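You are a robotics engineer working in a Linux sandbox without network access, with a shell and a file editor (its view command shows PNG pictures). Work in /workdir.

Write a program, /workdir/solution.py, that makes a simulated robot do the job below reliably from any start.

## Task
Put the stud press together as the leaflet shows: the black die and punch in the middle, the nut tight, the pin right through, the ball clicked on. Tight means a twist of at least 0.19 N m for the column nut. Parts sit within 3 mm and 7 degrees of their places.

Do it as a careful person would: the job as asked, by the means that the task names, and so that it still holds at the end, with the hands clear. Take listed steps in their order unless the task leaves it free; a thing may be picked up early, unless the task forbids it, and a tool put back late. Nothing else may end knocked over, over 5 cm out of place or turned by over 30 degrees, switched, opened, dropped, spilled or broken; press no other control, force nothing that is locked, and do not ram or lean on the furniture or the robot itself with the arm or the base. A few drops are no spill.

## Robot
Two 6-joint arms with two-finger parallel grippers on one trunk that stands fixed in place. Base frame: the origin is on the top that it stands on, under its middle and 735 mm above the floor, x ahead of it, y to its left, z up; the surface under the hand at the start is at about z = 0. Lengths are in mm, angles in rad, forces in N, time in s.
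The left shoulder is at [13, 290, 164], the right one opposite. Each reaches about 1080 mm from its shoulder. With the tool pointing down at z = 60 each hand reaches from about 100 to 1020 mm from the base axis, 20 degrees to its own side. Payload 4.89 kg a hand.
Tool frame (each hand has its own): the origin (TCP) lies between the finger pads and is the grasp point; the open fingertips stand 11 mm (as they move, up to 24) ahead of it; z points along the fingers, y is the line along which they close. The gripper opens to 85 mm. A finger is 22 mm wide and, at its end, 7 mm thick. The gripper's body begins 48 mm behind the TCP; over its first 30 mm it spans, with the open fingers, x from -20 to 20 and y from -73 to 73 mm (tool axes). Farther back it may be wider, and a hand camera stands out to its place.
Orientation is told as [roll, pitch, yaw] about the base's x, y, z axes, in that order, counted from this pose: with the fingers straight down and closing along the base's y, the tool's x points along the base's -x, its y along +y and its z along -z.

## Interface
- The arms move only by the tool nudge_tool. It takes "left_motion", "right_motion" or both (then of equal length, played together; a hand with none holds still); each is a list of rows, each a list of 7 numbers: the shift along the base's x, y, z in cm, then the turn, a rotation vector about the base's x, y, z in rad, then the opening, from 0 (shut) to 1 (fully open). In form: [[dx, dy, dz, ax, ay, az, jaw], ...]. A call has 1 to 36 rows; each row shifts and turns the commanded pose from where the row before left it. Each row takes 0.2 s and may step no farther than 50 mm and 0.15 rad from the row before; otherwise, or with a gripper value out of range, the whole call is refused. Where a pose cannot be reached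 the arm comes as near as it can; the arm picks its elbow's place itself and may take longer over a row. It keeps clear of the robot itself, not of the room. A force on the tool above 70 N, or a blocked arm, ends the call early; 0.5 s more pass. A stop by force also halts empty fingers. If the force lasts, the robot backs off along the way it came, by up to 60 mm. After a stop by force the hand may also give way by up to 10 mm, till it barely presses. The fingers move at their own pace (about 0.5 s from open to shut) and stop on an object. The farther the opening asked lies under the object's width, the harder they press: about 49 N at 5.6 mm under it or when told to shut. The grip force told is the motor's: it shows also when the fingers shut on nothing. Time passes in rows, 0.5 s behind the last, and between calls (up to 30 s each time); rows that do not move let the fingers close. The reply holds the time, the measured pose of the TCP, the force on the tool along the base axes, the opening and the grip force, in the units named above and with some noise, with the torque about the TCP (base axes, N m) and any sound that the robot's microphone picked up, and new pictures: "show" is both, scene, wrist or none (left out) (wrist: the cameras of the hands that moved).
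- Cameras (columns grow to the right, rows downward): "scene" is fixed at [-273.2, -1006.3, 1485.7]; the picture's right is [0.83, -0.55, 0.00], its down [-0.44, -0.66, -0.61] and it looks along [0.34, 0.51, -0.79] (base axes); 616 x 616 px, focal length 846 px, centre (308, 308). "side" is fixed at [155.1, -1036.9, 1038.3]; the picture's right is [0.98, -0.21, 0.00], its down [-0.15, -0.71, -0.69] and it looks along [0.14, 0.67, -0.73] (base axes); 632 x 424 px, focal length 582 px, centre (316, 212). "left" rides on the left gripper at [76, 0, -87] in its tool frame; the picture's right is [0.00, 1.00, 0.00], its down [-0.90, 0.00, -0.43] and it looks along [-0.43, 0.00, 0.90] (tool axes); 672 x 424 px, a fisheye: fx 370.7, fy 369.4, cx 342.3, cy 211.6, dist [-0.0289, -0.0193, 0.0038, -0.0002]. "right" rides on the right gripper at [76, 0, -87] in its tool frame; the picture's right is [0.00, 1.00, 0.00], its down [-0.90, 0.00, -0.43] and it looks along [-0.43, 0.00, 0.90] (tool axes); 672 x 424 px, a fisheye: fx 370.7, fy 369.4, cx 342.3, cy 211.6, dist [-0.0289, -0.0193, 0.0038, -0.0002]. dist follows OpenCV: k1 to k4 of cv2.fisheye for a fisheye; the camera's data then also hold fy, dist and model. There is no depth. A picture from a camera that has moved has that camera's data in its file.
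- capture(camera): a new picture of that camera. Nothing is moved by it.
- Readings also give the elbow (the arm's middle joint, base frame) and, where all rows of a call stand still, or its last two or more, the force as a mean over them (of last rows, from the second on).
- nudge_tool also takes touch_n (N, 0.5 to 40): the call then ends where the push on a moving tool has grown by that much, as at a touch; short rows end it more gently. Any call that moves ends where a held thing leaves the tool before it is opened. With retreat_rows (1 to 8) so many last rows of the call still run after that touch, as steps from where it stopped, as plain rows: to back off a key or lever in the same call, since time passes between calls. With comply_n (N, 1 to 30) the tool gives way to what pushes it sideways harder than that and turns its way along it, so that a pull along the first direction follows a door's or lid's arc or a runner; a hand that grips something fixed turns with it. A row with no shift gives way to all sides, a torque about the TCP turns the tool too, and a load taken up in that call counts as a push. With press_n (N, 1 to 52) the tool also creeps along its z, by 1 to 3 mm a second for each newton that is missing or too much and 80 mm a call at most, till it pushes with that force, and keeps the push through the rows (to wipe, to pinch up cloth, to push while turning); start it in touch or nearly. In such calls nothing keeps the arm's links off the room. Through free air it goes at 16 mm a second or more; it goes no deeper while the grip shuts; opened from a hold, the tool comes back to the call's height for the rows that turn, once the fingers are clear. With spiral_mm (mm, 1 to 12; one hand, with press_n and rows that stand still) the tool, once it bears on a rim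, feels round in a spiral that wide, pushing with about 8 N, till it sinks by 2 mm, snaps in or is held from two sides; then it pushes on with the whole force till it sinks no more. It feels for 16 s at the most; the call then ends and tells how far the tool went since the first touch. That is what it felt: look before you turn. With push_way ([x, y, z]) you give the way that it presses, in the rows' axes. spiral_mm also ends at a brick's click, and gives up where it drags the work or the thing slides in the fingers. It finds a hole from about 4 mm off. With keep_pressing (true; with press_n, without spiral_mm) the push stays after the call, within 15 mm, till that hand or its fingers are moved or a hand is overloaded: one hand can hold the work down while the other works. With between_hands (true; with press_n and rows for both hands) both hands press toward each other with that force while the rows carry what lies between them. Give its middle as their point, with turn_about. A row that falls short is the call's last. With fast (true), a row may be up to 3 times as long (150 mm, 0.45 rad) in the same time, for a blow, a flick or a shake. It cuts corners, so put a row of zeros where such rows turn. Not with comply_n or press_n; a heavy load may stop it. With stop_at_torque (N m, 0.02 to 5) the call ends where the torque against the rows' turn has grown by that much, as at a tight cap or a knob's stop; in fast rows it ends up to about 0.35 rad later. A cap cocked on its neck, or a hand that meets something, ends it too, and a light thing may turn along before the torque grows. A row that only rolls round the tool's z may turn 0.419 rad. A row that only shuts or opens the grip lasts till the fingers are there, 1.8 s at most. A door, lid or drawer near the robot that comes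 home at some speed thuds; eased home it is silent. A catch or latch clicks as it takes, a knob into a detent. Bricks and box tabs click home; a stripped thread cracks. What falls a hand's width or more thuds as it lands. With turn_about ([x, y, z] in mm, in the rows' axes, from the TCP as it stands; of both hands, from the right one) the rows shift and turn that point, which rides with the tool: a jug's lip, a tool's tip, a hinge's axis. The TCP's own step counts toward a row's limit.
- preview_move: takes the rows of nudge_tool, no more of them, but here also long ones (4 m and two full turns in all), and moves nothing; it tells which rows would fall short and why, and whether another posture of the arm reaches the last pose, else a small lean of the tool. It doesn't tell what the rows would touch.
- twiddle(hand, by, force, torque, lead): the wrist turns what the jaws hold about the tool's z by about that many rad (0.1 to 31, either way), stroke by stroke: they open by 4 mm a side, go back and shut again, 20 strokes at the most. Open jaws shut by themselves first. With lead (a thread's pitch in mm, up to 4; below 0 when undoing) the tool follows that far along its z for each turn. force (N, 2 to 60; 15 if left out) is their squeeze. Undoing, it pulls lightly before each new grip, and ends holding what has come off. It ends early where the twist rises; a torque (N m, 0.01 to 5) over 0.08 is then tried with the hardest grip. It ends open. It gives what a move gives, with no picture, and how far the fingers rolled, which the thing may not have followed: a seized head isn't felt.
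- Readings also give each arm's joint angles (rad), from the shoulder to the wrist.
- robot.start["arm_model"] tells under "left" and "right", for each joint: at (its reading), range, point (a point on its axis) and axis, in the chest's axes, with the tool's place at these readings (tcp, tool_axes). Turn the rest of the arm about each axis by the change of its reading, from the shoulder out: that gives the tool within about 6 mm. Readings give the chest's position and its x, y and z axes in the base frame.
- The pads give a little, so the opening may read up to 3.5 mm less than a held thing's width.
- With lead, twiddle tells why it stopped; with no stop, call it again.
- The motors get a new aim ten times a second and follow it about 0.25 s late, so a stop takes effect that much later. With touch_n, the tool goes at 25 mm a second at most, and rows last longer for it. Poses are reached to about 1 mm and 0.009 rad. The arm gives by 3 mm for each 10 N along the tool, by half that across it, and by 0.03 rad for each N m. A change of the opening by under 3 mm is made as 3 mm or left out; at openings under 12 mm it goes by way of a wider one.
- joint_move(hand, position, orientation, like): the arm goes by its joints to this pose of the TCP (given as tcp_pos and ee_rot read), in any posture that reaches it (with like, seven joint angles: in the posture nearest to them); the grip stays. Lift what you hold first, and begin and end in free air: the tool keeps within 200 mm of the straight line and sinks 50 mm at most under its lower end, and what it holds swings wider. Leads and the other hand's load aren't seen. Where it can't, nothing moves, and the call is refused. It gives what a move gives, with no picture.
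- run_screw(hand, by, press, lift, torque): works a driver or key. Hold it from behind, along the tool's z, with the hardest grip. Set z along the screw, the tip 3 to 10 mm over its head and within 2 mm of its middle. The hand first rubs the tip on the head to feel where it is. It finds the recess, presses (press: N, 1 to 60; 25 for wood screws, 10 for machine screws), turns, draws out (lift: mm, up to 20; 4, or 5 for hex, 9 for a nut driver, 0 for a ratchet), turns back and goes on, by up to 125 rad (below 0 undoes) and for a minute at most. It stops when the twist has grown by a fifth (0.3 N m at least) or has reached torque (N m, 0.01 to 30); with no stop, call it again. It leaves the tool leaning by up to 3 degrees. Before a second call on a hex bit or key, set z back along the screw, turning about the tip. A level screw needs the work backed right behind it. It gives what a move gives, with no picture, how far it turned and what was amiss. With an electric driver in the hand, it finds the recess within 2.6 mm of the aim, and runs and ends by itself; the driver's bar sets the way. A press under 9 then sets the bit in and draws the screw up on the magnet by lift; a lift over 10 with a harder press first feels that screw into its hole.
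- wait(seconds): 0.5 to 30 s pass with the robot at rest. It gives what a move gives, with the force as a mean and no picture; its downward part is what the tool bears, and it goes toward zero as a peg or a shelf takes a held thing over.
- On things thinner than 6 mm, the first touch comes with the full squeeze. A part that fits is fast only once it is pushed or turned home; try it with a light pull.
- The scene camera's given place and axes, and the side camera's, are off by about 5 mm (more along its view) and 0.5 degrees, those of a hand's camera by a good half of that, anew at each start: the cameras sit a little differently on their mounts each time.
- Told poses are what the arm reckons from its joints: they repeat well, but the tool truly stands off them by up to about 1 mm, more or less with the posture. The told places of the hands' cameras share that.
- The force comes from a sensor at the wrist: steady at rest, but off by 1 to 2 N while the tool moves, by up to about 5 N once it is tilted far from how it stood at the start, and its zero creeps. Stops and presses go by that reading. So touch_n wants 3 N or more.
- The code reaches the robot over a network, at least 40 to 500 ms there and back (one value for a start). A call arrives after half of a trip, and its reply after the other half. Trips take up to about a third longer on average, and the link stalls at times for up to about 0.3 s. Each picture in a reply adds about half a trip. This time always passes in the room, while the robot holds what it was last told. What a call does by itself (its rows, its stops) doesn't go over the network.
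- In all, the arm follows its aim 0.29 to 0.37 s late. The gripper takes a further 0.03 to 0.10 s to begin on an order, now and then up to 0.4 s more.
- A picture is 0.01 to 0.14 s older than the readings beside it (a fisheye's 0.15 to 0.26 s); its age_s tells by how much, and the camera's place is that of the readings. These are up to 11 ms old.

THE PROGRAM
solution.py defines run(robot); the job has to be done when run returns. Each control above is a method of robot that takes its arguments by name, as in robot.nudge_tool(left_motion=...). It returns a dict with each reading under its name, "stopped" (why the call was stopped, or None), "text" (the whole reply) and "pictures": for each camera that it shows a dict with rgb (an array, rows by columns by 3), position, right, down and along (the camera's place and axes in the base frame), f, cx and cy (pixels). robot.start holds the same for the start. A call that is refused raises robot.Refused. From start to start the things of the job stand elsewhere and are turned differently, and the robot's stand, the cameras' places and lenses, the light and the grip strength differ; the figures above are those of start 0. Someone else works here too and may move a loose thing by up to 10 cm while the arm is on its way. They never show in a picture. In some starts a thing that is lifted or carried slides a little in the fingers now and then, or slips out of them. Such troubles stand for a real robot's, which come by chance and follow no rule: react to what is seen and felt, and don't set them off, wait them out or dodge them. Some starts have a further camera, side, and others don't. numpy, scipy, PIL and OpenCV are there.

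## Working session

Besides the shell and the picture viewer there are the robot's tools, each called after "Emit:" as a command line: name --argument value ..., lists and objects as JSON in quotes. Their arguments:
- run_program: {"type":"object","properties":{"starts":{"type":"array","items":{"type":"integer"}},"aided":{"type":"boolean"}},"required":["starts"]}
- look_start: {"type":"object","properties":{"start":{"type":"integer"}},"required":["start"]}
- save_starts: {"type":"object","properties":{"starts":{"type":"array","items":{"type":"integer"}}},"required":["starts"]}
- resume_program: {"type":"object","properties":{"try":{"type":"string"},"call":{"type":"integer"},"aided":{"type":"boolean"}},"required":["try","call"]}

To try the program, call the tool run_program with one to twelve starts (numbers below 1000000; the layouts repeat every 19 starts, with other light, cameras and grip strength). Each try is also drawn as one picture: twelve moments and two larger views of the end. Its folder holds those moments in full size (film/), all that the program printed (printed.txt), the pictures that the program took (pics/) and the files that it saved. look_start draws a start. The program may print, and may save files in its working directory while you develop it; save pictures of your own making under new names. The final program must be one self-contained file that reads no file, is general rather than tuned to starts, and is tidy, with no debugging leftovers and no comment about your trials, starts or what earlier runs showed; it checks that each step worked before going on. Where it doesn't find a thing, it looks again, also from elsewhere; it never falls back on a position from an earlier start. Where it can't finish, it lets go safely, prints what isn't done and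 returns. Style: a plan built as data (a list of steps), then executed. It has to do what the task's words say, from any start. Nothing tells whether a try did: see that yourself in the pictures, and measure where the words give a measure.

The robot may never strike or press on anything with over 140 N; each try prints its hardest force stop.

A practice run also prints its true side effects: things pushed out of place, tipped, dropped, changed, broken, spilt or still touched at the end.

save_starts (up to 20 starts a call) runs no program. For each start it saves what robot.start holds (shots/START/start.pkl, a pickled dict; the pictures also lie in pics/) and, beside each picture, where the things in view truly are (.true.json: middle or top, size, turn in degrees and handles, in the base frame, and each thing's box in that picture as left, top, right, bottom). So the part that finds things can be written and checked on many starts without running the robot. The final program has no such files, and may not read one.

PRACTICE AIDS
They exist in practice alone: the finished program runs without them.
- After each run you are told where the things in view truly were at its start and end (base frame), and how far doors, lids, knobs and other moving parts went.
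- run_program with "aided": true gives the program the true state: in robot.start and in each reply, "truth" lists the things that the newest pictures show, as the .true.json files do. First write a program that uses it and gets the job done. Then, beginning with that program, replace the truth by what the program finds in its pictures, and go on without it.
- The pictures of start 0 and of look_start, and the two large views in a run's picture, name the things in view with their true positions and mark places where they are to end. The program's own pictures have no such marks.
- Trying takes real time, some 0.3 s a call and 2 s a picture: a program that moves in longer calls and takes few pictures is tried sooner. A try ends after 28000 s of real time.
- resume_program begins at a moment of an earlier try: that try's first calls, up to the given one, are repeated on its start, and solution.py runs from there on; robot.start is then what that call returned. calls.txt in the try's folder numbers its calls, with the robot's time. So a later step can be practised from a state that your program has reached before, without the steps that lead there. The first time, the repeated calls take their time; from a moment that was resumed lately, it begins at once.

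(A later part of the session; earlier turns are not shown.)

View /workdir/runs/002_start1/pics/000_scene.png

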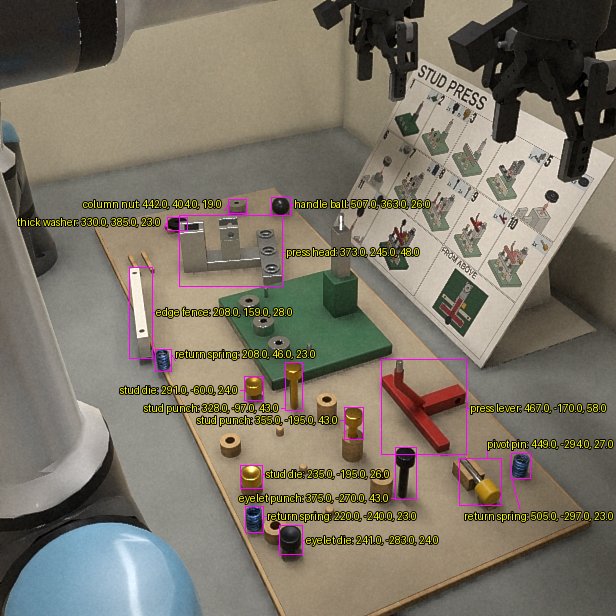

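```bash
mkdir -p /workdir/dev && cd /workdir && cat > dev/base.py <<'E'
import numpy as np, cv2, pickle, math
from scipy.spatial.transform import Rotation as Rot
DOWN=np.diag([-1.,1.,-1.])
def rz(a): return Rot.from_rotvec([0,0,a]).as_matrix()
def ry(a): return Rot.from_rotvec([0,a,0]).as_matrix()
def rx(a): return Rot.from_rotvec([a,0,0]).as_matrix()
def toolR(rpy): return Rot.from_euler('xyz',rpy).as_matrix()@DOWN
CAMP=np.array([76.,0,-87]); 
CAMR=np.array([[0,1,0],[-0.9033,0,-0.4291],[-0.4291,0,0.9033]]).T  # columns right, down, along in tool
class Bot:
    def __init__(s,robot):
        s.r=robot; s.last=robot.start; s.n=0
        s.jaw={h:min(1,s.last[h+'_width']/85) for h in('left','right')}
    def pose(s,h): return np.array(s.last[h+'_tcp_pos'],float),toolR(s.last[h+'_ee_rot'])
    def rows(s,h,p,R,jaw=None,step=40,astep=0.14,p0=None,R0=None):
        if p0 is None: p0,R0=s.pose(h)
        if jaw is not None: s.jaw[h]=jaw
        d=np.array(p)-p0; w=Rot.from_matrix(R@R0.T).as_rotvec()
        n=max(1,int(math.ceil(max(np.linalg.norm(d)/step,np.linalg.norm(w)/astep))))
        return [[*(d/n/10),*(w/n),s.jaw[h]]]*n
    def nudge(s,h,rows,**k):
        rows=[[float(x) for x in r] for r in rows]
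        for i in range(0,len(rows),36):
            s.last=s.r.nudge_tool(**{h+'_motion':rows[i:i+36]},**k)
            if s.last['stopped']: print('STOP',s.last['stopped']); break
        return s.last
    def go(s,h,p,R,jaw=None,step=40,**k):
        return s.nudge(h,s.rows(h,p,R,jaw,step),**k)
    def snap(s,h,name=None):
        r=s.r.capture(camera=h); pic=r['pictures'][h]
        name=name or 'v%03d'%s.n; s.n+=1
        pickle.dump({'pic':pic,'reply':{k:v for k,v in r.items() if k!='pictures'}},open(name+'.pkl','wb'))
        return pic
def cam_pose(campos,R):
    return np.array(campos)-R@CAMP
E
cat > solution.py <<'E'
import sys; sys.path.insert(0,'/workdir/dev')
import os
print(os.getcwd(), os.listdir('.'), os.cpu_count())
from base import *
def run(robot):
    b=Bot(robot)
    print({k:(v if k!='rgb' else v.shape) for k,v in robot.start['pictures']['left'].items()})
    R=ry(-0.45)@DOWN
    r=b.go('left',cam_pose([470,0,340],R),R); print(r['text'])
    b.snap('left')
    for y in (100,0,-100):
        for (x,z) in ((550,310),(500,230)):
            r=b.go('left',cam_pose([x,y,z],R),R); print(r['left_tcp_pos'],r['left_ee_rot'],r['clock'])
            b.snap('left')
E
```

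```text
(no output)
```

Emit:
run_program --starts '[0]'

```text
start 0: the program ran to its end; ended at 11 s after 14 calls; force stops 0; side effects: none; picture: runs/003_start0/film.png
truly, at the start (base frame, mm): edge fence middle [208.0, 226.0, 28.0], turned -114.0 degrees; press head middle [464.0, 169.0, 48.0], turned -179.0 degrees; thick washer middle [330.0, 285.0, 23.0], turned -90.0 degrees; stud die middle [235.0, -295.0, 26.0], turned -90.0 degrees; return spring middle [261.0, -342.0, 23.0], turned -19.0 degrees; stud punch middle [355.0, -295.0, 43.0], turned -90.0 degrees; eyelet die middle [222.0, -337.0, 24.0], turned 94.0 degrees; return spring middle [262.0, -455.0, 23.0], turned 112.0 degrees; eyelet punch middle [389.0, -390.0, 43.0], turned -178.0 degrees; stud die middle [280.0, -155.0, 24.0], turned 42.0 degrees; return spring middle [287.0, -36.0, 23.0], turned 105.0 degrees; stud punch middle [347.0, -201.0, 43.0], turned 8.0 degrees; press lever middle [462.0, -262.0, 58.0], turned -32.0 degrees; pivot pin middle [450.0, -394.0, 27.0], turned 24.0 degrees; column nut middle [404.0, 350.0, 19.0], turned 77.0 degrees; handle ball middle [629.0, 301.0, 15.0], turned -58.0 degrees
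truly, at the end (base frame, mm): edge fence middle [208.0, 226.0, 28.0], turned -114.0 degrees; press head middle [464.0, 169.0, 48.0], turned -179.0 degrees; thick washer middle [330.0, 285.0, 23.0], turned -90.0 degrees; stud die middle [235.0, -295.0, 26.0], turned -90.0 degrees; return spring middle [261.0, -342.0, 23.0], turned -19.0 degrees; stud punch middle [355.0, -295.0, 43.0], turned -90.0 degrees; eyelet die middle [222.0, -337.0, 24.0], turned 94.0 degrees; return spring middle [262.0, -455.0, 23.0], turned 112.0 degrees; eyelet punch middle [389.0, -390.0, 43.0], turned -178.0 degrees; stud die middle [280.0, -155.0, 24.0], turned 42.0 degrees; return spring middle [287.0, -36.0, 23.0], turned 105.0 degrees; stud punch middle [347.0, -201.0, 43.0], turned 8.0 degrees; press lever middle [462.0, -262.0, 58.0], turned -32.0 degrees; pivot pin middle [450.0, -394.0, 27.0], turned 24.0 degrees; column nut middle [404.0, 350.0, 19.0], turned 77.0 degrees; handle ball middle [629.0, 301.0, 15.0], turned -58.0 degrees
/workdir/runs/003_start0 ['.link', 'solution.py', 'printed.txt', 'pics'] 2
{'position': array([475.3, 100.3, 349.3]), 'right': array([-4.e-04,  1.e+00, -0.e+00]), 'down': array([9.033e-01, 4.000e-04, 4.291e-01]), 'along': array([ 4.291e-01,  1.000e-04, -9.033e-01]), 'f': 370.7, 'cx': 342.3, 'cy': 211.6, 'fy': 369.4, 'dist': array([-0.0289, -0.0193,  0.0038, -0.0002]), 'model': 'fisheye', 'age_s': 0.24, 'rgb': (424, 672, 3)}
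clock: 1.5
left_tcp_pos: [576.3, -0.3, 295.1]
left_ee_rot: [0.005, -0.447, 0.0]
left_wrist_force: [0.3, -0.8, 0.2]
left_wrist_torque: [0.1, 0.04, 0.03]
left_width: 85.2
left_finger_force: 0.1
left_joint angles: [0.567, 0.243, 0.0, 1.587, 2.211, 1.81, 0.522]
left_elbow: [141.9, 358.9, 577.1]
right_tcp_pos: [618.6, -441.8, 280.4]
right_ee_rot: [0.002, 0.001, -0.002]
right_wrist_force: [0.2, -0.2, 0.1]
right_wrist_torque: [0.04, 0.03, 0.0]
right_width: 85.2
right_finger_force: 0.1
right_joint angles: [-0.281, 0.133, 0.0, 1.599, 1.728, 1.571, -0.279]
right_elbow: [115.9, -429.0, 584.9]
left joints allow a turn about the tool's z of: [3.491, -2.443]
chest position: [-0.2, 0.1, 164.1]
chest axes: [[1.0, 0.0, 0.0], [0.0, 1.0, 0.0], [0.0, 0.0, 1.0]]
[656.4, 100.2, 264.8] [-0.004, -0.454, 0.001] 3.1
[606.3, 100.7, 184.9] [0.0, -0.447, 0.0] 4.5
[655.9, -0.4, 264.4] [0.002, -0.443, 0.0] 6.1
[606.5, -0.6, 184.7] [-0.005, -0.454, 0.001] 7.5
[655.5, -100.1, 264.5] [0.005, -0.457, 0.0] 9.0
[606.9, -99.8, 184.9] [-0.002, -0.448, 0.002] 10.4
```

```bash
cd /workdir; ls runs/003_start0 runs/003_start0/pics; cat runs/003_start0/calls.txt | cut -c1-200| head -5; cat > dev/mont.py <<'E'
import sys,cv2,numpy as np
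# mont.py out scale cols rot files...
out,sc,cols,rot=sys.argv[1],float(sys.argv[2]),int(sys.argv[3]),int(sys.argv[4])
ims=[]
for f in sys.argv[5:]:
    crop=None
    if ':' in f: f,c=f.split(':'); crop=list(map(int,c.split(',')))
    im=cv2.imread(f)
    if crop: im=im[crop[1]:crop[3],crop[0]:crop[2]]
    if rot: im=im[::-1,::-1]
    im=cv2.resize(im,None,fx=sc,fy=sc,interpolation=cv2.INTER_CUBIC if sc>=1 else cv2.INTER_AREA)
    ims.append(im)
h=max(i.shape[0] for i in ims); w=max(i.shape[1] for i in ims)
rows=(len(ims)+cols-1)//cols
M=np.zeros((rows*h,cols*w,3),np.uint8)
for k,i in enumerate(ims): M[k//cols*h:k//cols*h+i.shape[0],k%cols*w:k%cols*w+i.shape[1]]=i
cv2.imwrite(out,M)
E
mkdir -p tmp; python3 dev/mont.py tmp/a.png 2 1 1 $(ls runs/003_start0/pics/*left.png | sed -n 2p)
```

```text
runs/003_start0:
calls.txt
film
film.png
pics
printed.txt
solution.py
v000.pkl
v001.pkl
v002.pkl
v003.pkl
v004.pkl
v005.pkl
v006.pkl

runs/003_start0/pics:
000_left.json
000_left.png
000_right.json
000_right.png
000_scene.json
000_scene.png
000_side.json
000_side.png
002_left.json
002_left.png
004_left.json
004_left.png
006_left.json
006_left.png
009_left.json
009_left.png
011_left.json
011_left.png
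013_left.json
013_left.png
015_left.json
015_left.png
1 1.5 s nudge_tool
2 1.6 s capture
3 3.1 s nudge_tool
4 3.2 s capture
5 4.5 s nudge_tool
```

View /workdir/tmp/a.png

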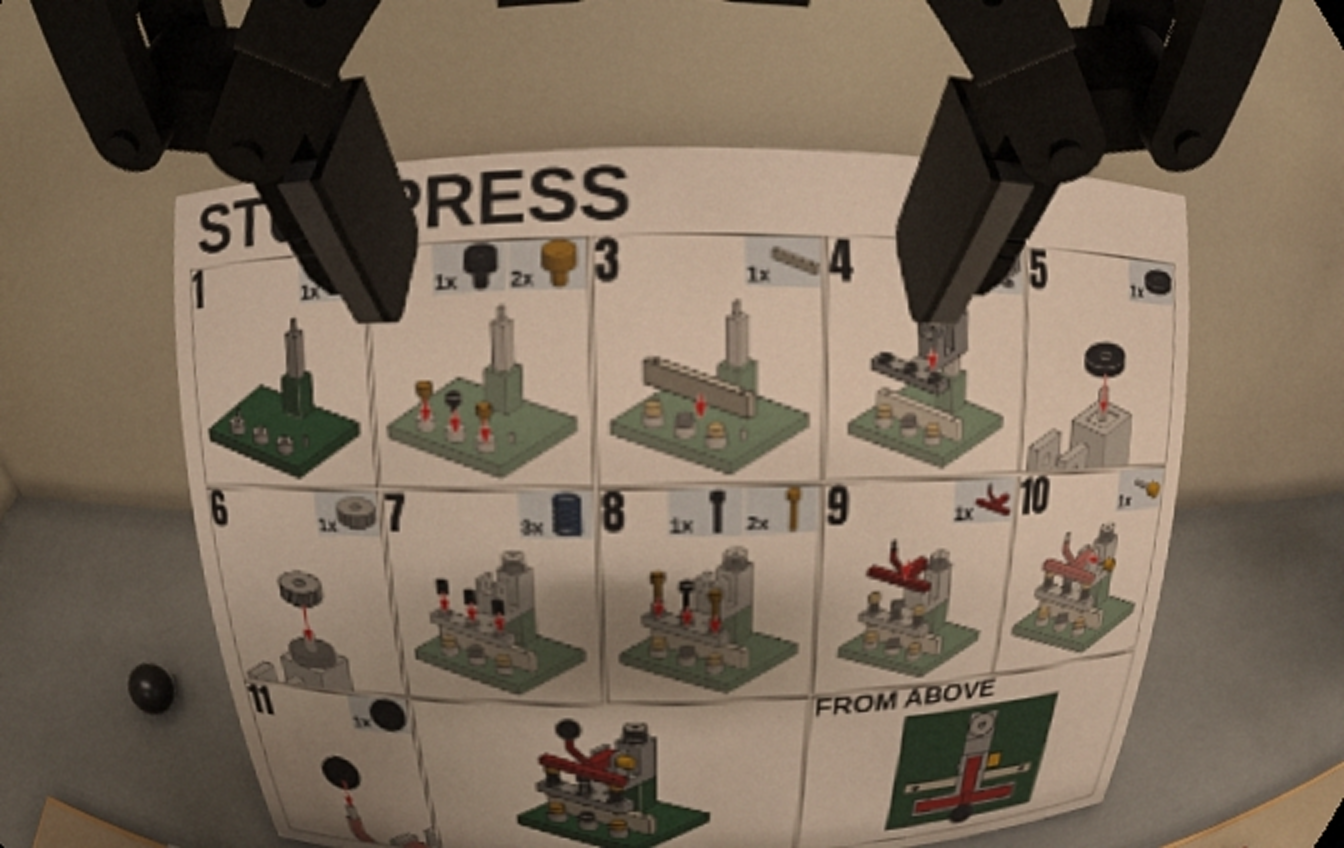

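```bash
cd /workdir; python3 dev/mont.py tmp/a.png 2 1 1 runs/003_start0/pics/011_left.png runs/003_start0/pics/009_left.png; python3 dev/mont.py tmp/b.png 2 1 1 runs/003_start0/pics/015_left.png
```

```text
(no output)
```

View /workdir/tmp/a.png

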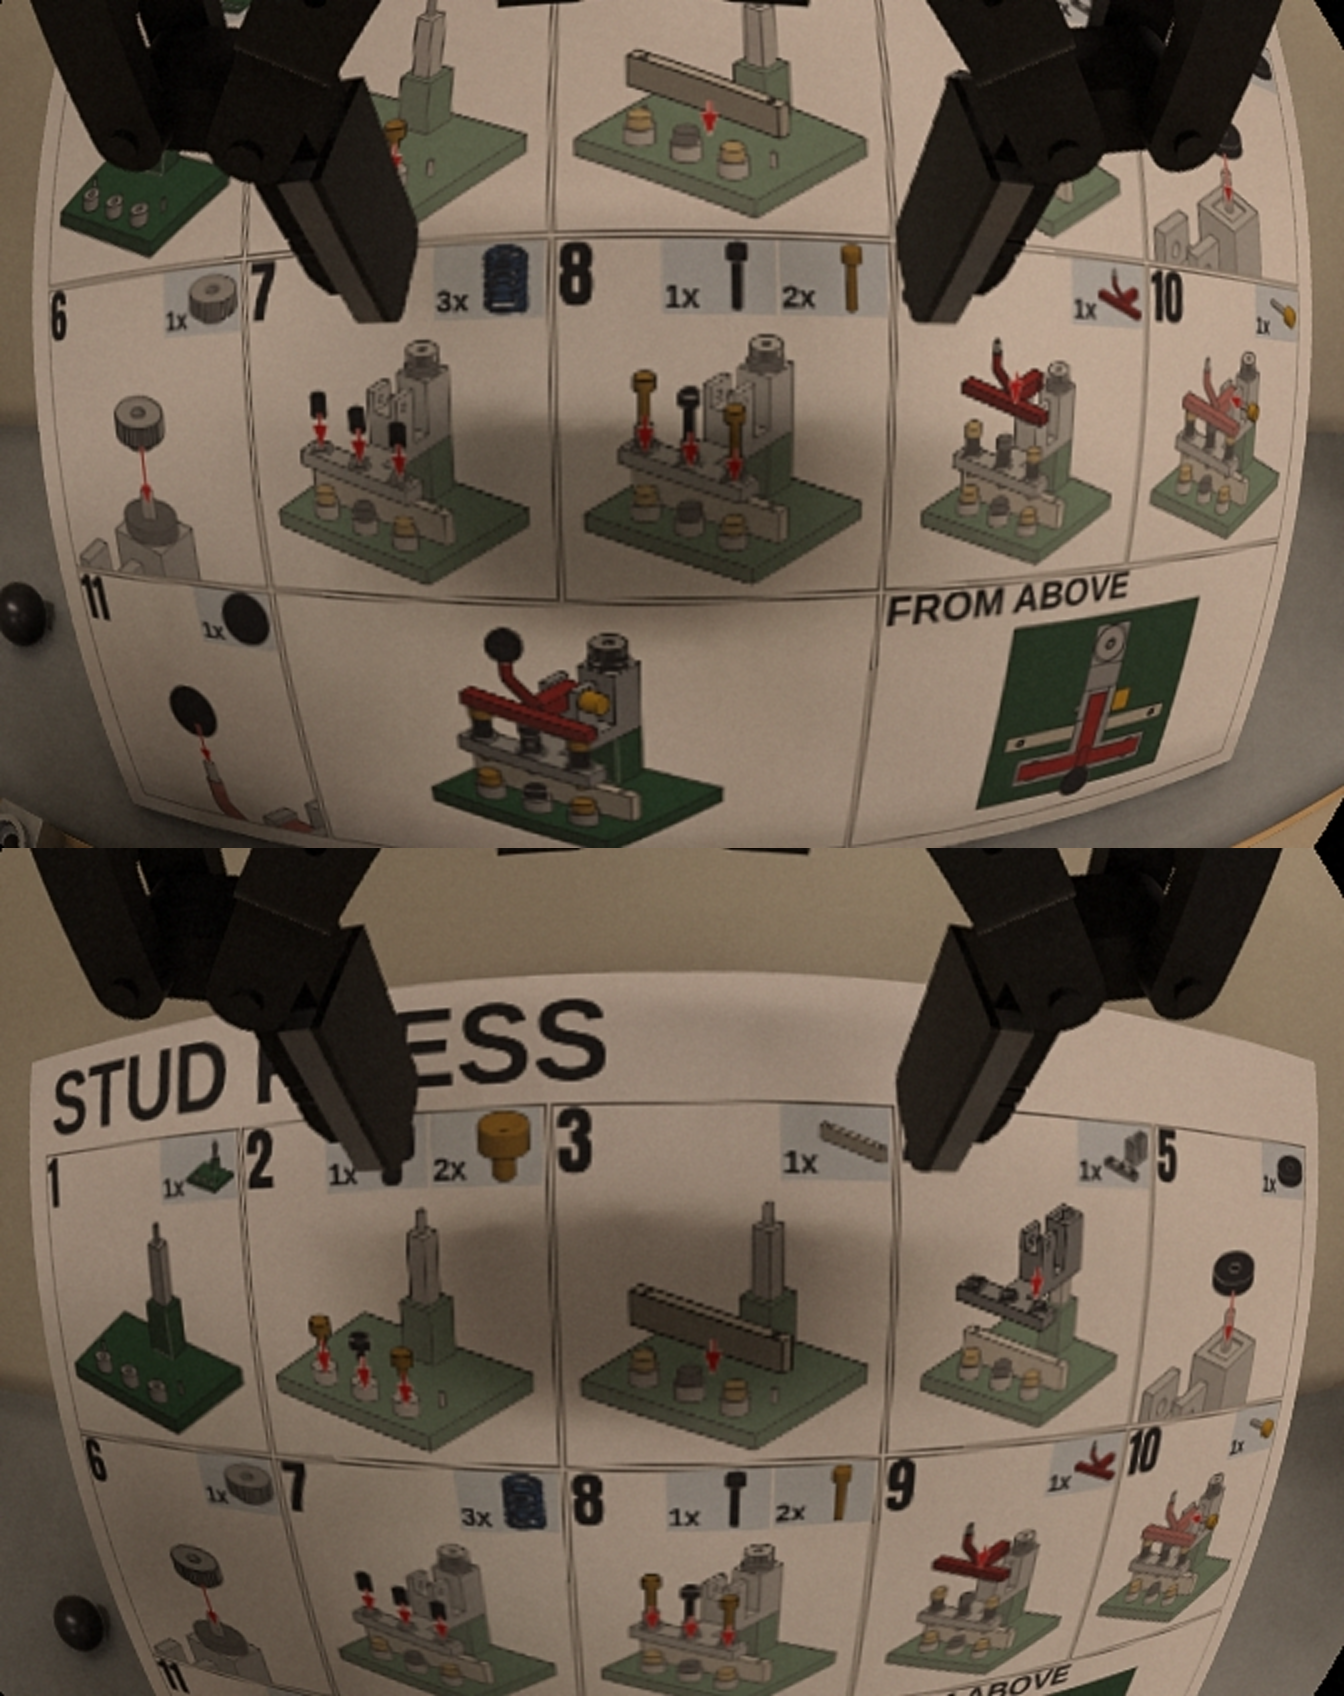

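```bash
cd /workdir; cat >> dev/base.py <<'E'
def look_R(yaw=0.,pitch=0.):
    """tool rotation whose camera looks down, tilted forward by pitch, turned by yaw"""
    return rz(yaw)@ry(0.4435-pitch)@DOWN
def look_at(target,dist,yaw=0.,pitch=0.,off=0.12):
    R=look_R(yaw,pitch+off)
    d=rz(yaw)@np.array([np.sin(pitch),0,-np.cos(pitch)])
    return cam_pose(np.array(target)-dist*d,R),R
E
cat > solution.py <<'E'
import sys; sys.path.insert(0,'/workdir/dev')
from base import *
def run(robot):
    b=Bot(robot)
    def view(h,t,d,yaw,pitch,name):
        p,R=look_at(t,d,yaw,pitch)
        p0,R0=b.pose(h)
        if p0[2]<240: b.go(h,[p0[0],p0[1],260],R0)
        p1=p.copy(); p1[2]=max(p1[2],260)
        r=b.go(h,p1,R)
        r=b.go(h,p,R); print(name,p.round(),r[h+'_tcp_pos'],r[h+'_ee_rot'],r['clock'],r[h+'_joint angles'])
        b.snap(h,name)
    b.go('right',[450,-500,330],DOWN)
    view('left',[380,300,11],330,0,0,'Lover')
    view('left',[380,60,11],330,0,0,'base0')
    view('left',[400,60,60],260,0,0.6,'base1')
    view('left',[400,60,60],260,-1.57,0.6,'base2')
    view('left',[340,60,30],200,0,0.3,'base3')
    view('left',[460,60,130],180,0,0.4,'base4')
    view('left',[373,245,50],200,0,0.0,'head0')
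    view('left',[373,245,50],200,0,0.6,'head1')
    view('left',[373,245,50],200,-1.57,0.6,'head2')
    view('left',[373,245,50],200,1.3,0.6,'head3')
    view('left',[330,385,20],140,0,0.3,'washer')
    view('left',[470,385,20],150,0,0.3,'nutball')
    view('left',[208,159,30],180,-1.57,0.4,'fence')
    b.go('left',[300,300,300],DOWN)
    b.go('left',[450,400,330],DOWN)
    view('right',[380,-180,11],330,0,0,'Rover')
    view('right',[467,-170,40],190,0,0,'lever0')
    view('right',[467,-170,40],190,0,0.7,'lever1')
    view('right',[467,-170,40],190,1.57,0.7,'lever2')
    view('right',[470,-294,27],140,0,0.,'pin0')
    view('right',[470,-294,27],150,0,0.6,'pin1')
    view('right',[470,-294,27],160,1.57,0.6,'pin2')
    view('right',[365,-230,40],170,0,0.6,'punch')
    view('right',[235,-240,25],150,1.57,0.6,'dies')
    view('right',[235,-240,25],150,0,0.,'dies0')
E
```

```text
(no output)
```

Emit:
run_program --starts '[1]'

```text
start 1: the program ran to its end; ended at 154 s after 93 calls; force stops 0; side effects: none; picture: runs/004_start1/film.png
truly, at the start (base frame, mm): edge fence middle [208.0, 159.0, 28.0], turned 79.0 degrees; press head middle [373.0, 245.0, 48.0], turned 73.0 degrees; thick washer middle [330.0, 385.0, 23.0], turned -90.0 degrees; stud die middle [235.0, -195.0, 26.0], turned -90.0 degrees; return spring middle [208.0, 46.0, 23.0], turned 169.0 degrees; stud punch middle [355.0, -195.0, 43.0], turned -90.0 degrees; eyelet die middle [241.0, -283.0, 24.0], turned 61.0 degrees; return spring middle [220.0, -240.0, 23.0], turned 12.0 degrees; eyelet punch middle [375.0, -270.0, 43.0], turned -19.0 degrees; stud die middle [291.0, -60.0, 24.0], turned 3.0 degrees; return spring middle [505.0, -297.0, 23.0], turned 52.0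 degrees; stud punch middle [328.0, -97.0, 43.0], turned 96.0 degrees; press lever middle [467.0, -170.0, 58.0], turned -90.0 degrees; pivot pin middle [449.0, -294.0, 27.0], turned 24.0 degrees; column nut middle [442.0, 404.0, 19.0], turned -166.0 degrees; handle ball middle [507.0, 363.0, 26.0], turned -166.0 degrees
truly, at the end (base frame, mm): edge fence middle [208.0, 159.0, 28.0], turned 79.0 degrees; press head middle [373.0, 245.0, 48.0], turned 73.0 degrees; thick washer middle [330.0, 385.0, 23.0], turned -90.0 degrees; stud die middle [235.0, -195.0, 26.0], turned -90.0 degrees; return spring middle [208.0, 46.0, 23.0], turned 169.0 degrees; stud punch middle [355.0, -195.0, 43.0], turned -90.0 degrees; eyelet die middle [241.0, -283.0, 24.0], turned 61.0 degrees; return spring middle [220.0, -240.0, 23.0], turned 12.0 degrees; eyelet punch middle [375.0, -270.0, 43.0], turned -19.0 degrees; stud die middle [291.0, -60.0, 24.0], turned 3.0 degrees; return spring middle [505.0, -297.0, 23.0], turned 52.0 degrees; stud punch middle [328.0, -97.0, 43.0], turned 96.0 degrees; press lever middle [467.0, -170.0, 58.0], turned -90.0 degrees; pivot pin middle [449.0, -294.0, 27.0], turned 24.0 degrees; column nut middle [442.0, 404.0, 19.0], turned -166.0 degrees; handle ball middle [507.0, 363.0, 26.0], turned -166.0 degrees
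0.0, 2.121, 2.211, 1.747, 0.675]
base2 [400. 110. 212.] [399.9, 110.2, 211.3] [-0.004, -0.274, -1.569] 22.1 [0.297, -0.155, 0.0, 2.112, 2.037, 1.307, -1.262]
base3 [355.  60. 132.] [355.4, 59.9, 131.7] [-0.002, 0.024, 0.0] 29.0 [0.585, 0.049, 0.0, 2.096, 2.126, 1.557, 0.585]
base4 [472.  60. 215.] [471.7, 60.3, 214.9] [0.0, -0.084, -0.002] 34.1 [0.489, 0.112, 0.0, 1.817, 2.004, 1.609, 0.485]
head0 [417. 245. 143.] [417.6, 244.7, 142.7] [0.004, 0.327, 0.004] 39.5 [0.094, 0.021, 0.0, 2.04, 1.737, 1.543, 0.094]
head1 [357. 245. 152.] [356.6, 244.8, 152.6] [0.0, -0.274, -0.002] 44.9 [0.168, -0.445, 0.0, 2.519, 2.344, 1.614, 0.159]
head2 [373. 261. 152.] [373.0, 261.7, 152.1] [-0.002, -0.279, -1.567] 51.8 [-0.14, -0.375, 0.0, 2.396, 1.981, 1.293, -1.712]
head3 [369. 230. 152.] [368.7, 229.5, 152.3] [0.005, -0.272, 1.297] 60.5 [0.361, -0.185, 0.0, 2.271, 2.058, 1.843, 1.663]
washer [363. 385.  65.] [362.7, 384.8, 65.0] [0.005, 0.025, 0.003] 67.4 [-0.328, -0.255, 0.0, 2.573, 2.295, 1.583, -0.325]
nutball [500. 385.  75.] [499.2, 384.8, 74.2] [-0.002, 0.028, 0.003] 73.5 [-0.227, 0.096, 0.0, 2.227, 2.295, 1.574, -0.223]
fence [208. 147. 115.] [207.9, 147.2, 114.8] [-0.005, -0.077, -1.565] 81.1 [0.569, -0.426, 0.0, 2.527, 2.14, 1.503, -0.997]
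Rover [ 424. -180.  234.] [424.9, -179.8, 234.4] [0.007, 0.325, -0.002] 90.7 [0.225, 0.019, 0.0, 1.794, 1.497, 1.492, 0.215]
lever0 [ 511. -170.  123.] [510.8, -170.6, 123.5] [0.0, 0.326, 0.003] 95.7 [0.211, 0.307, 0.0, 1.756, 1.744, 1.506, 0.195]
lever1 [ 447. -170.  132.] [447.2, -170.1, 131.9] [-0.002, -0.377, 0.0] 101.6 [0.347, -0.037, 0.0, 2.356, 2.674, 1.696, 0.325]
lever2 [ 467. -190.  132.] [467.1, -189.9, 132.6] [0.0, -0.381, 1.566] 108.9 [0.016, -0.016, 0.0, 2.222, 2.215, 1.19, -1.548]
pin0 [ 514. -294.   60.] [514.7, -294.7, 60.3] [0.003, 0.328, 0.0] 116.6 [-0.017, 0.314, 0.0, 1.937, 1.923, 1.574, -0.017]
pin1 [ 482. -294.   88.] [482.3, -294.3, 86.8] [-0.004, -0.276, 0.009] 122.9 [-0.023, 0.002, 0.0, 2.426, 2.704, 1.566, -0.03]
pin2 [ 470. -287.   96.] [469.2, -287.5, 95.7] [0.004, -0.278, 1.564] 130.6 [-0.168, -0.01, 0.0, 2.292, 2.232, 1.299, -1.74]
punch [ 366. -230.  117.] [365.3, -230.1, 117.9] [0.003, -0.279, -0.002] 138.0 [0.215, -0.307, 0.0, 2.555, 2.52, 1.627, 0.208]
dies [ 235. -228.   86.] [234.7, -228.0, 85.4] [0.002, -0.278, 1.567] 145.7 [-0.049, -0.761, 0.0, 2.73, 1.955, 1.293, -1.62]
dies0 [ 279. -240.   68.] [279.6, -240.3, 68.8] [0.0, 0.33, 0.0] 153.4 [0.147, -0.173, 0.0, 2.445, 1.946, 1.522, 0.138]
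```

```bash
cd /workdir; cat > dev/show.py <<'E'
import sys,cv2,numpy as np,pickle
# show.py out scale cols dir name[:x0,y0,x1,y1]...  (rotated by 180, crop in rotated coords)
out,sc,cols,d=sys.argv[1],float(sys.argv[2]),int(sys.argv[3]),sys.argv[4]
ims=[]
for f in sys.argv[5:]:
    crop=None
    if ':' in f: f,c=f.split(':'); crop=list(map(int,c.split(',')))
    im=pickle.load(open(f'{d}/{f}.pkl','rb'))['pic']['rgb'][::-1,::-1,::-1]
    im=(255*(im/255.)**0.75).astype(np.uint8)
    if crop: im=im[crop[1]:crop[3],crop[0]:crop[2]]
    im=cv2.resize(im,None,fx=sc,fy=sc,interpolation=cv2.INTER_CUBIC if sc>=1 else cv2.INTER_AREA)
    cv2.putText(im,f,(4,14),0,0.5,(0,255,255),1)
    ims.append(im)
h=max(i.shape[0] for i in ims); w=max(i.shape[1] for i in ims)
rows=(len(ims)+cols-1)//cols
M=np.zeros((rows*h,cols*w,3),np.uint8)
for k,i in enumerate(ims): M[k//cols*h:k//cols*h+i.shape[0],k%cols*w:k%cols*w+i.shape[1]]=i
cv2.imwrite(out,M)
E
python3 dev/show.py tmp/a.png 1 2 runs/004_start1 Lover Rover base0 base1 base2 base3
```

```text
(no output)
```

View /workdir/tmp/a.png

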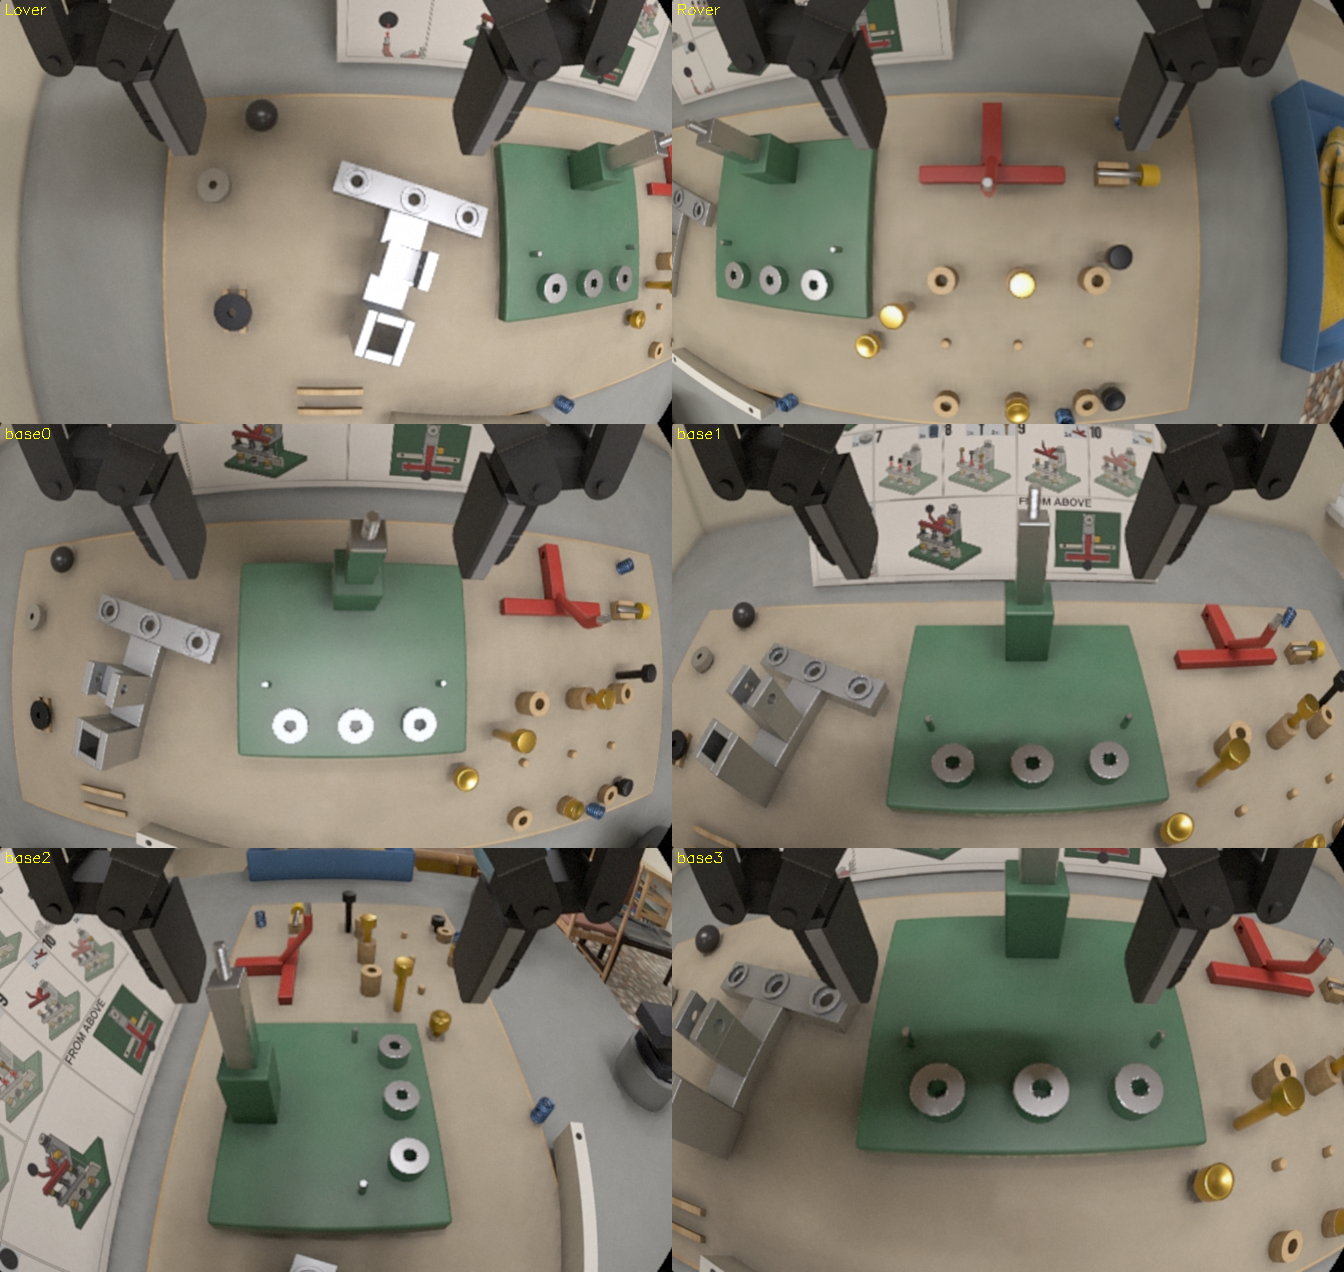

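```bash
cd /workdir; python3 dev/show.py tmp/a.png 1.6 2 runs/004_start1 head0:130,100,560,420 head1:130,60,560,380 head2:130,60,560,380 head3:130,60,560,380 base4:130,60,560,380 fence:130,100,560,420; python3 dev/show.py tmp/b.png 2 3 runs/004_start1 lever0:190,130,480,350 lever1:190,130,480,350 lever2:190,130,480,350 pin0:190,150,480,370 pin1:190,150,480,370 pin2:190,150,480,370 punch:190,150,480,370 dies:190,150,480,370 dies0:190,150,480,370 washer:190,150,480,370 nutball:190,130,480,350
```

```text
(no output)
```

View /workdir/tmp/a.png

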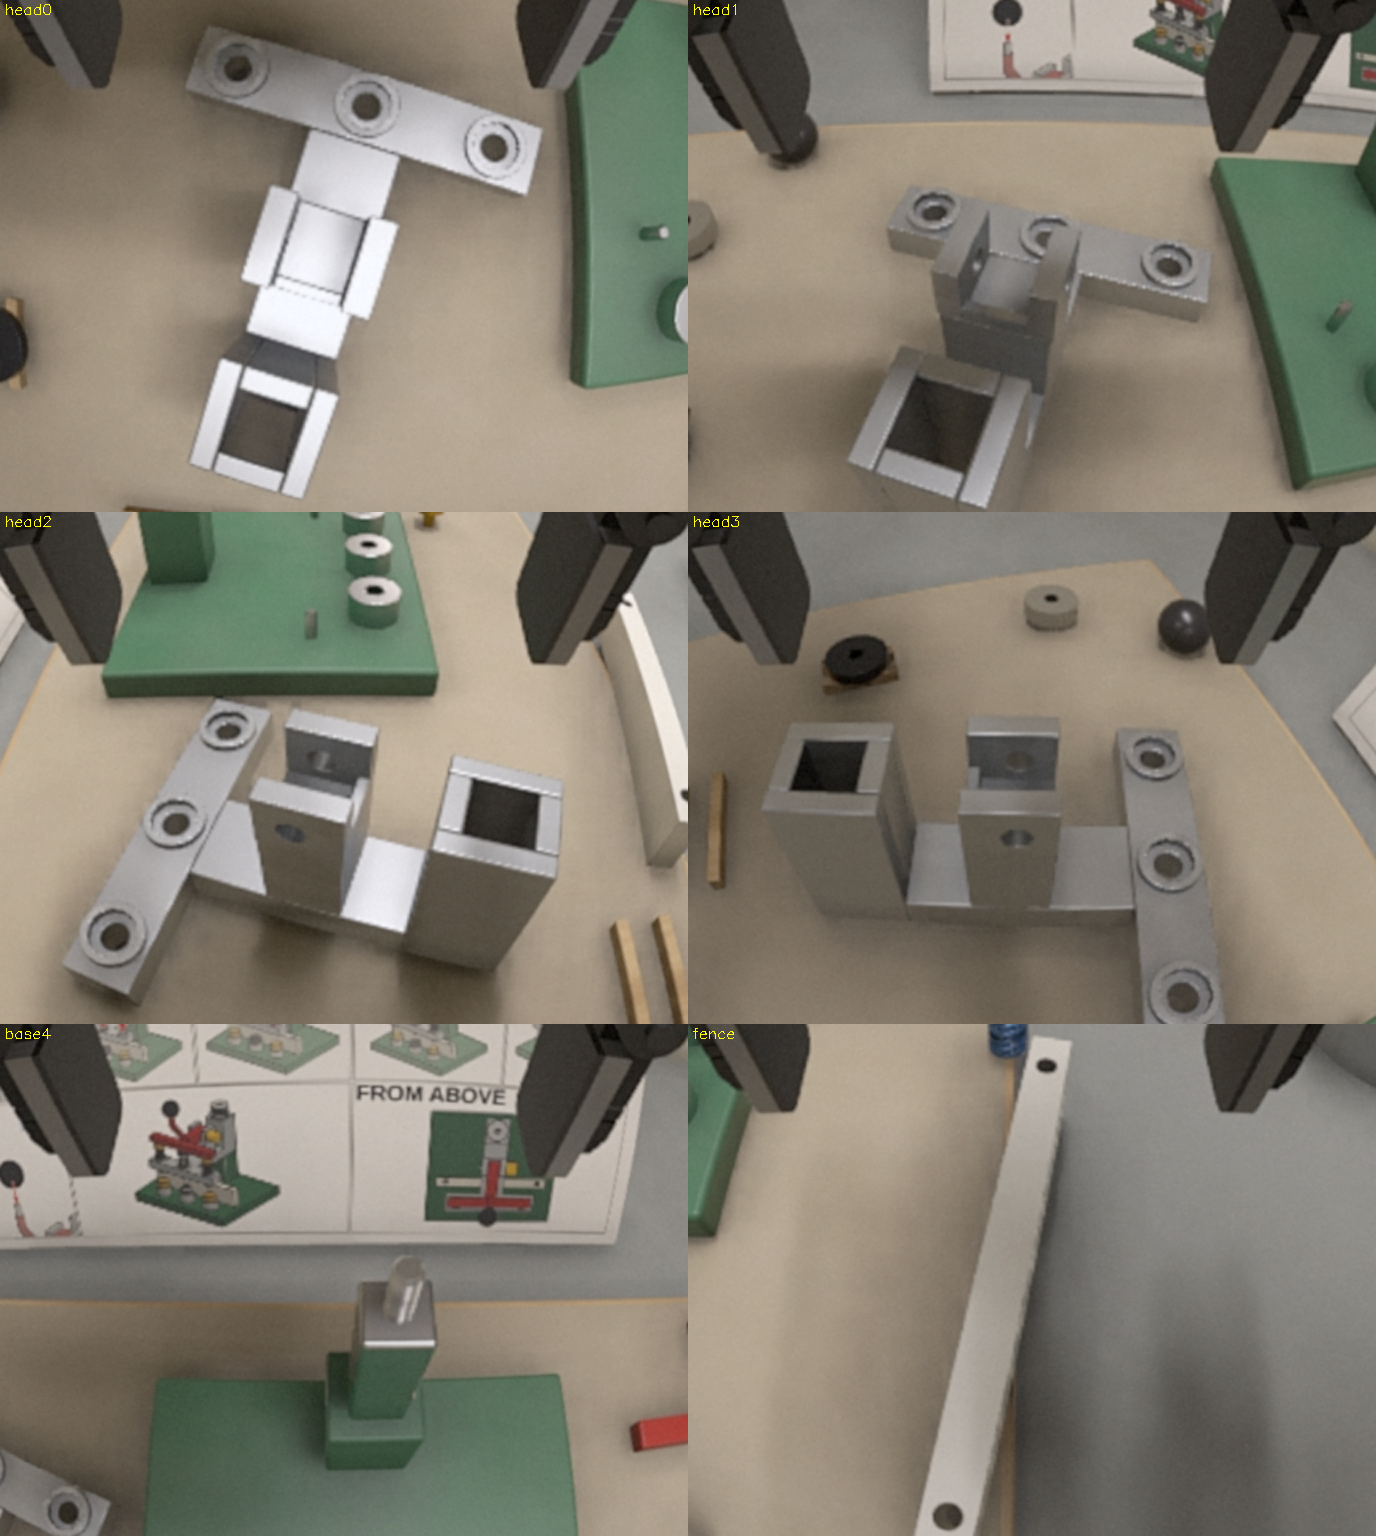

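View /workdir/tmp/b.png

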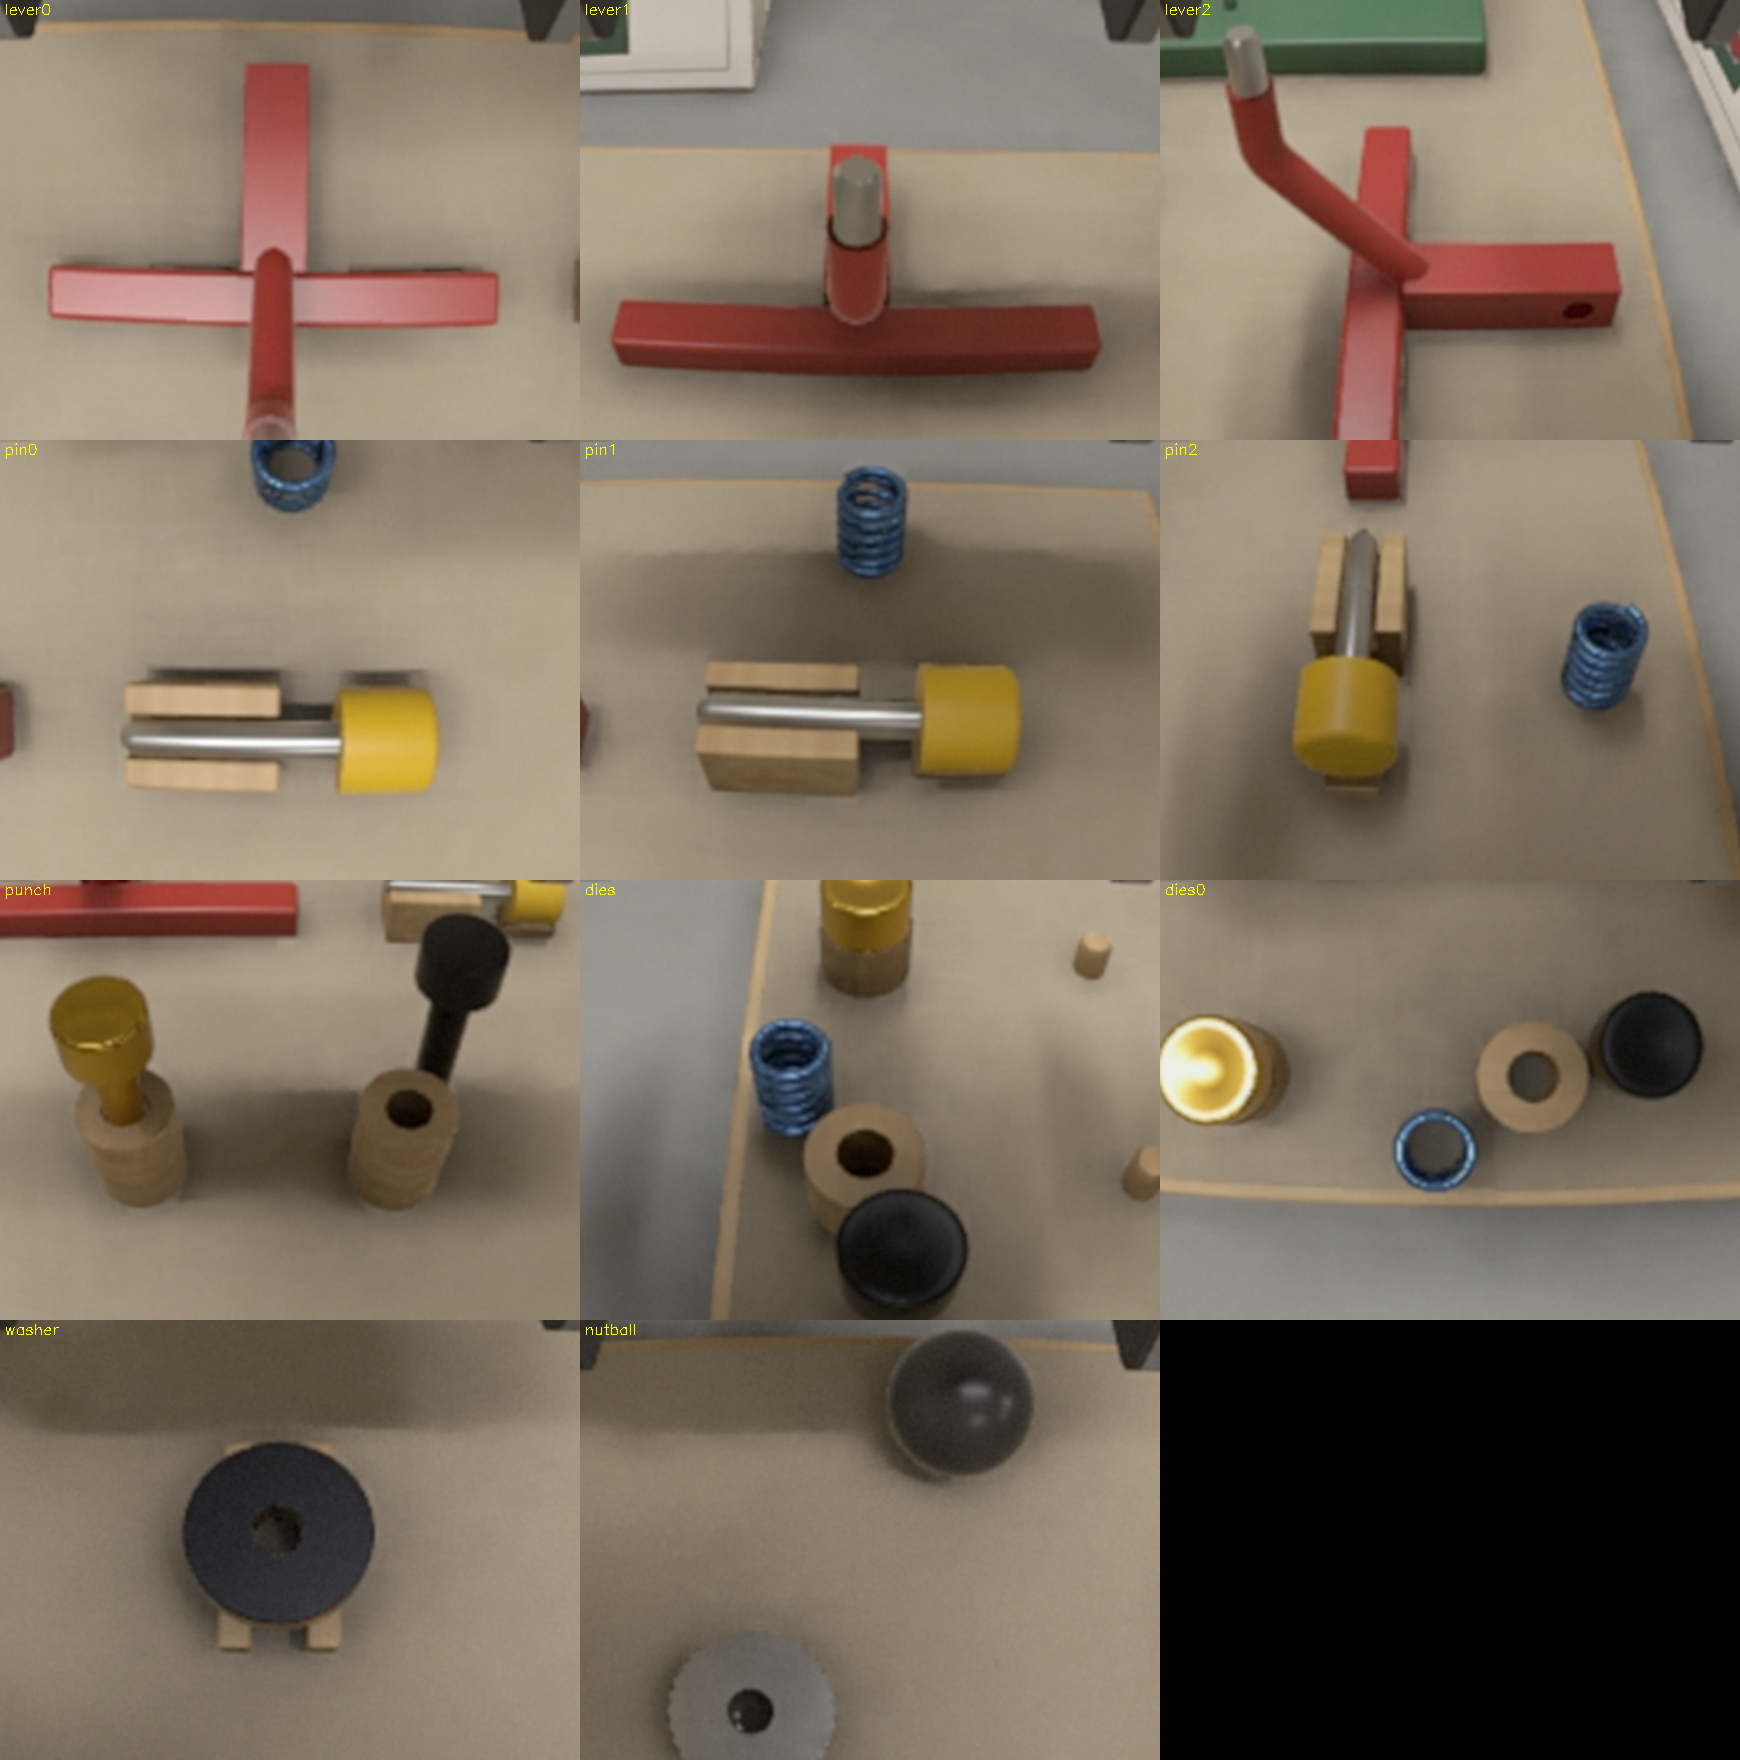

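```bash
cd /workdir; python3 dev/mont.py tmp/a.png 0.6 5 0 $(for i in $(seq 2 18); do echo shots/$i/pics/000_scene.png; done)
```

```text
(no output)
```

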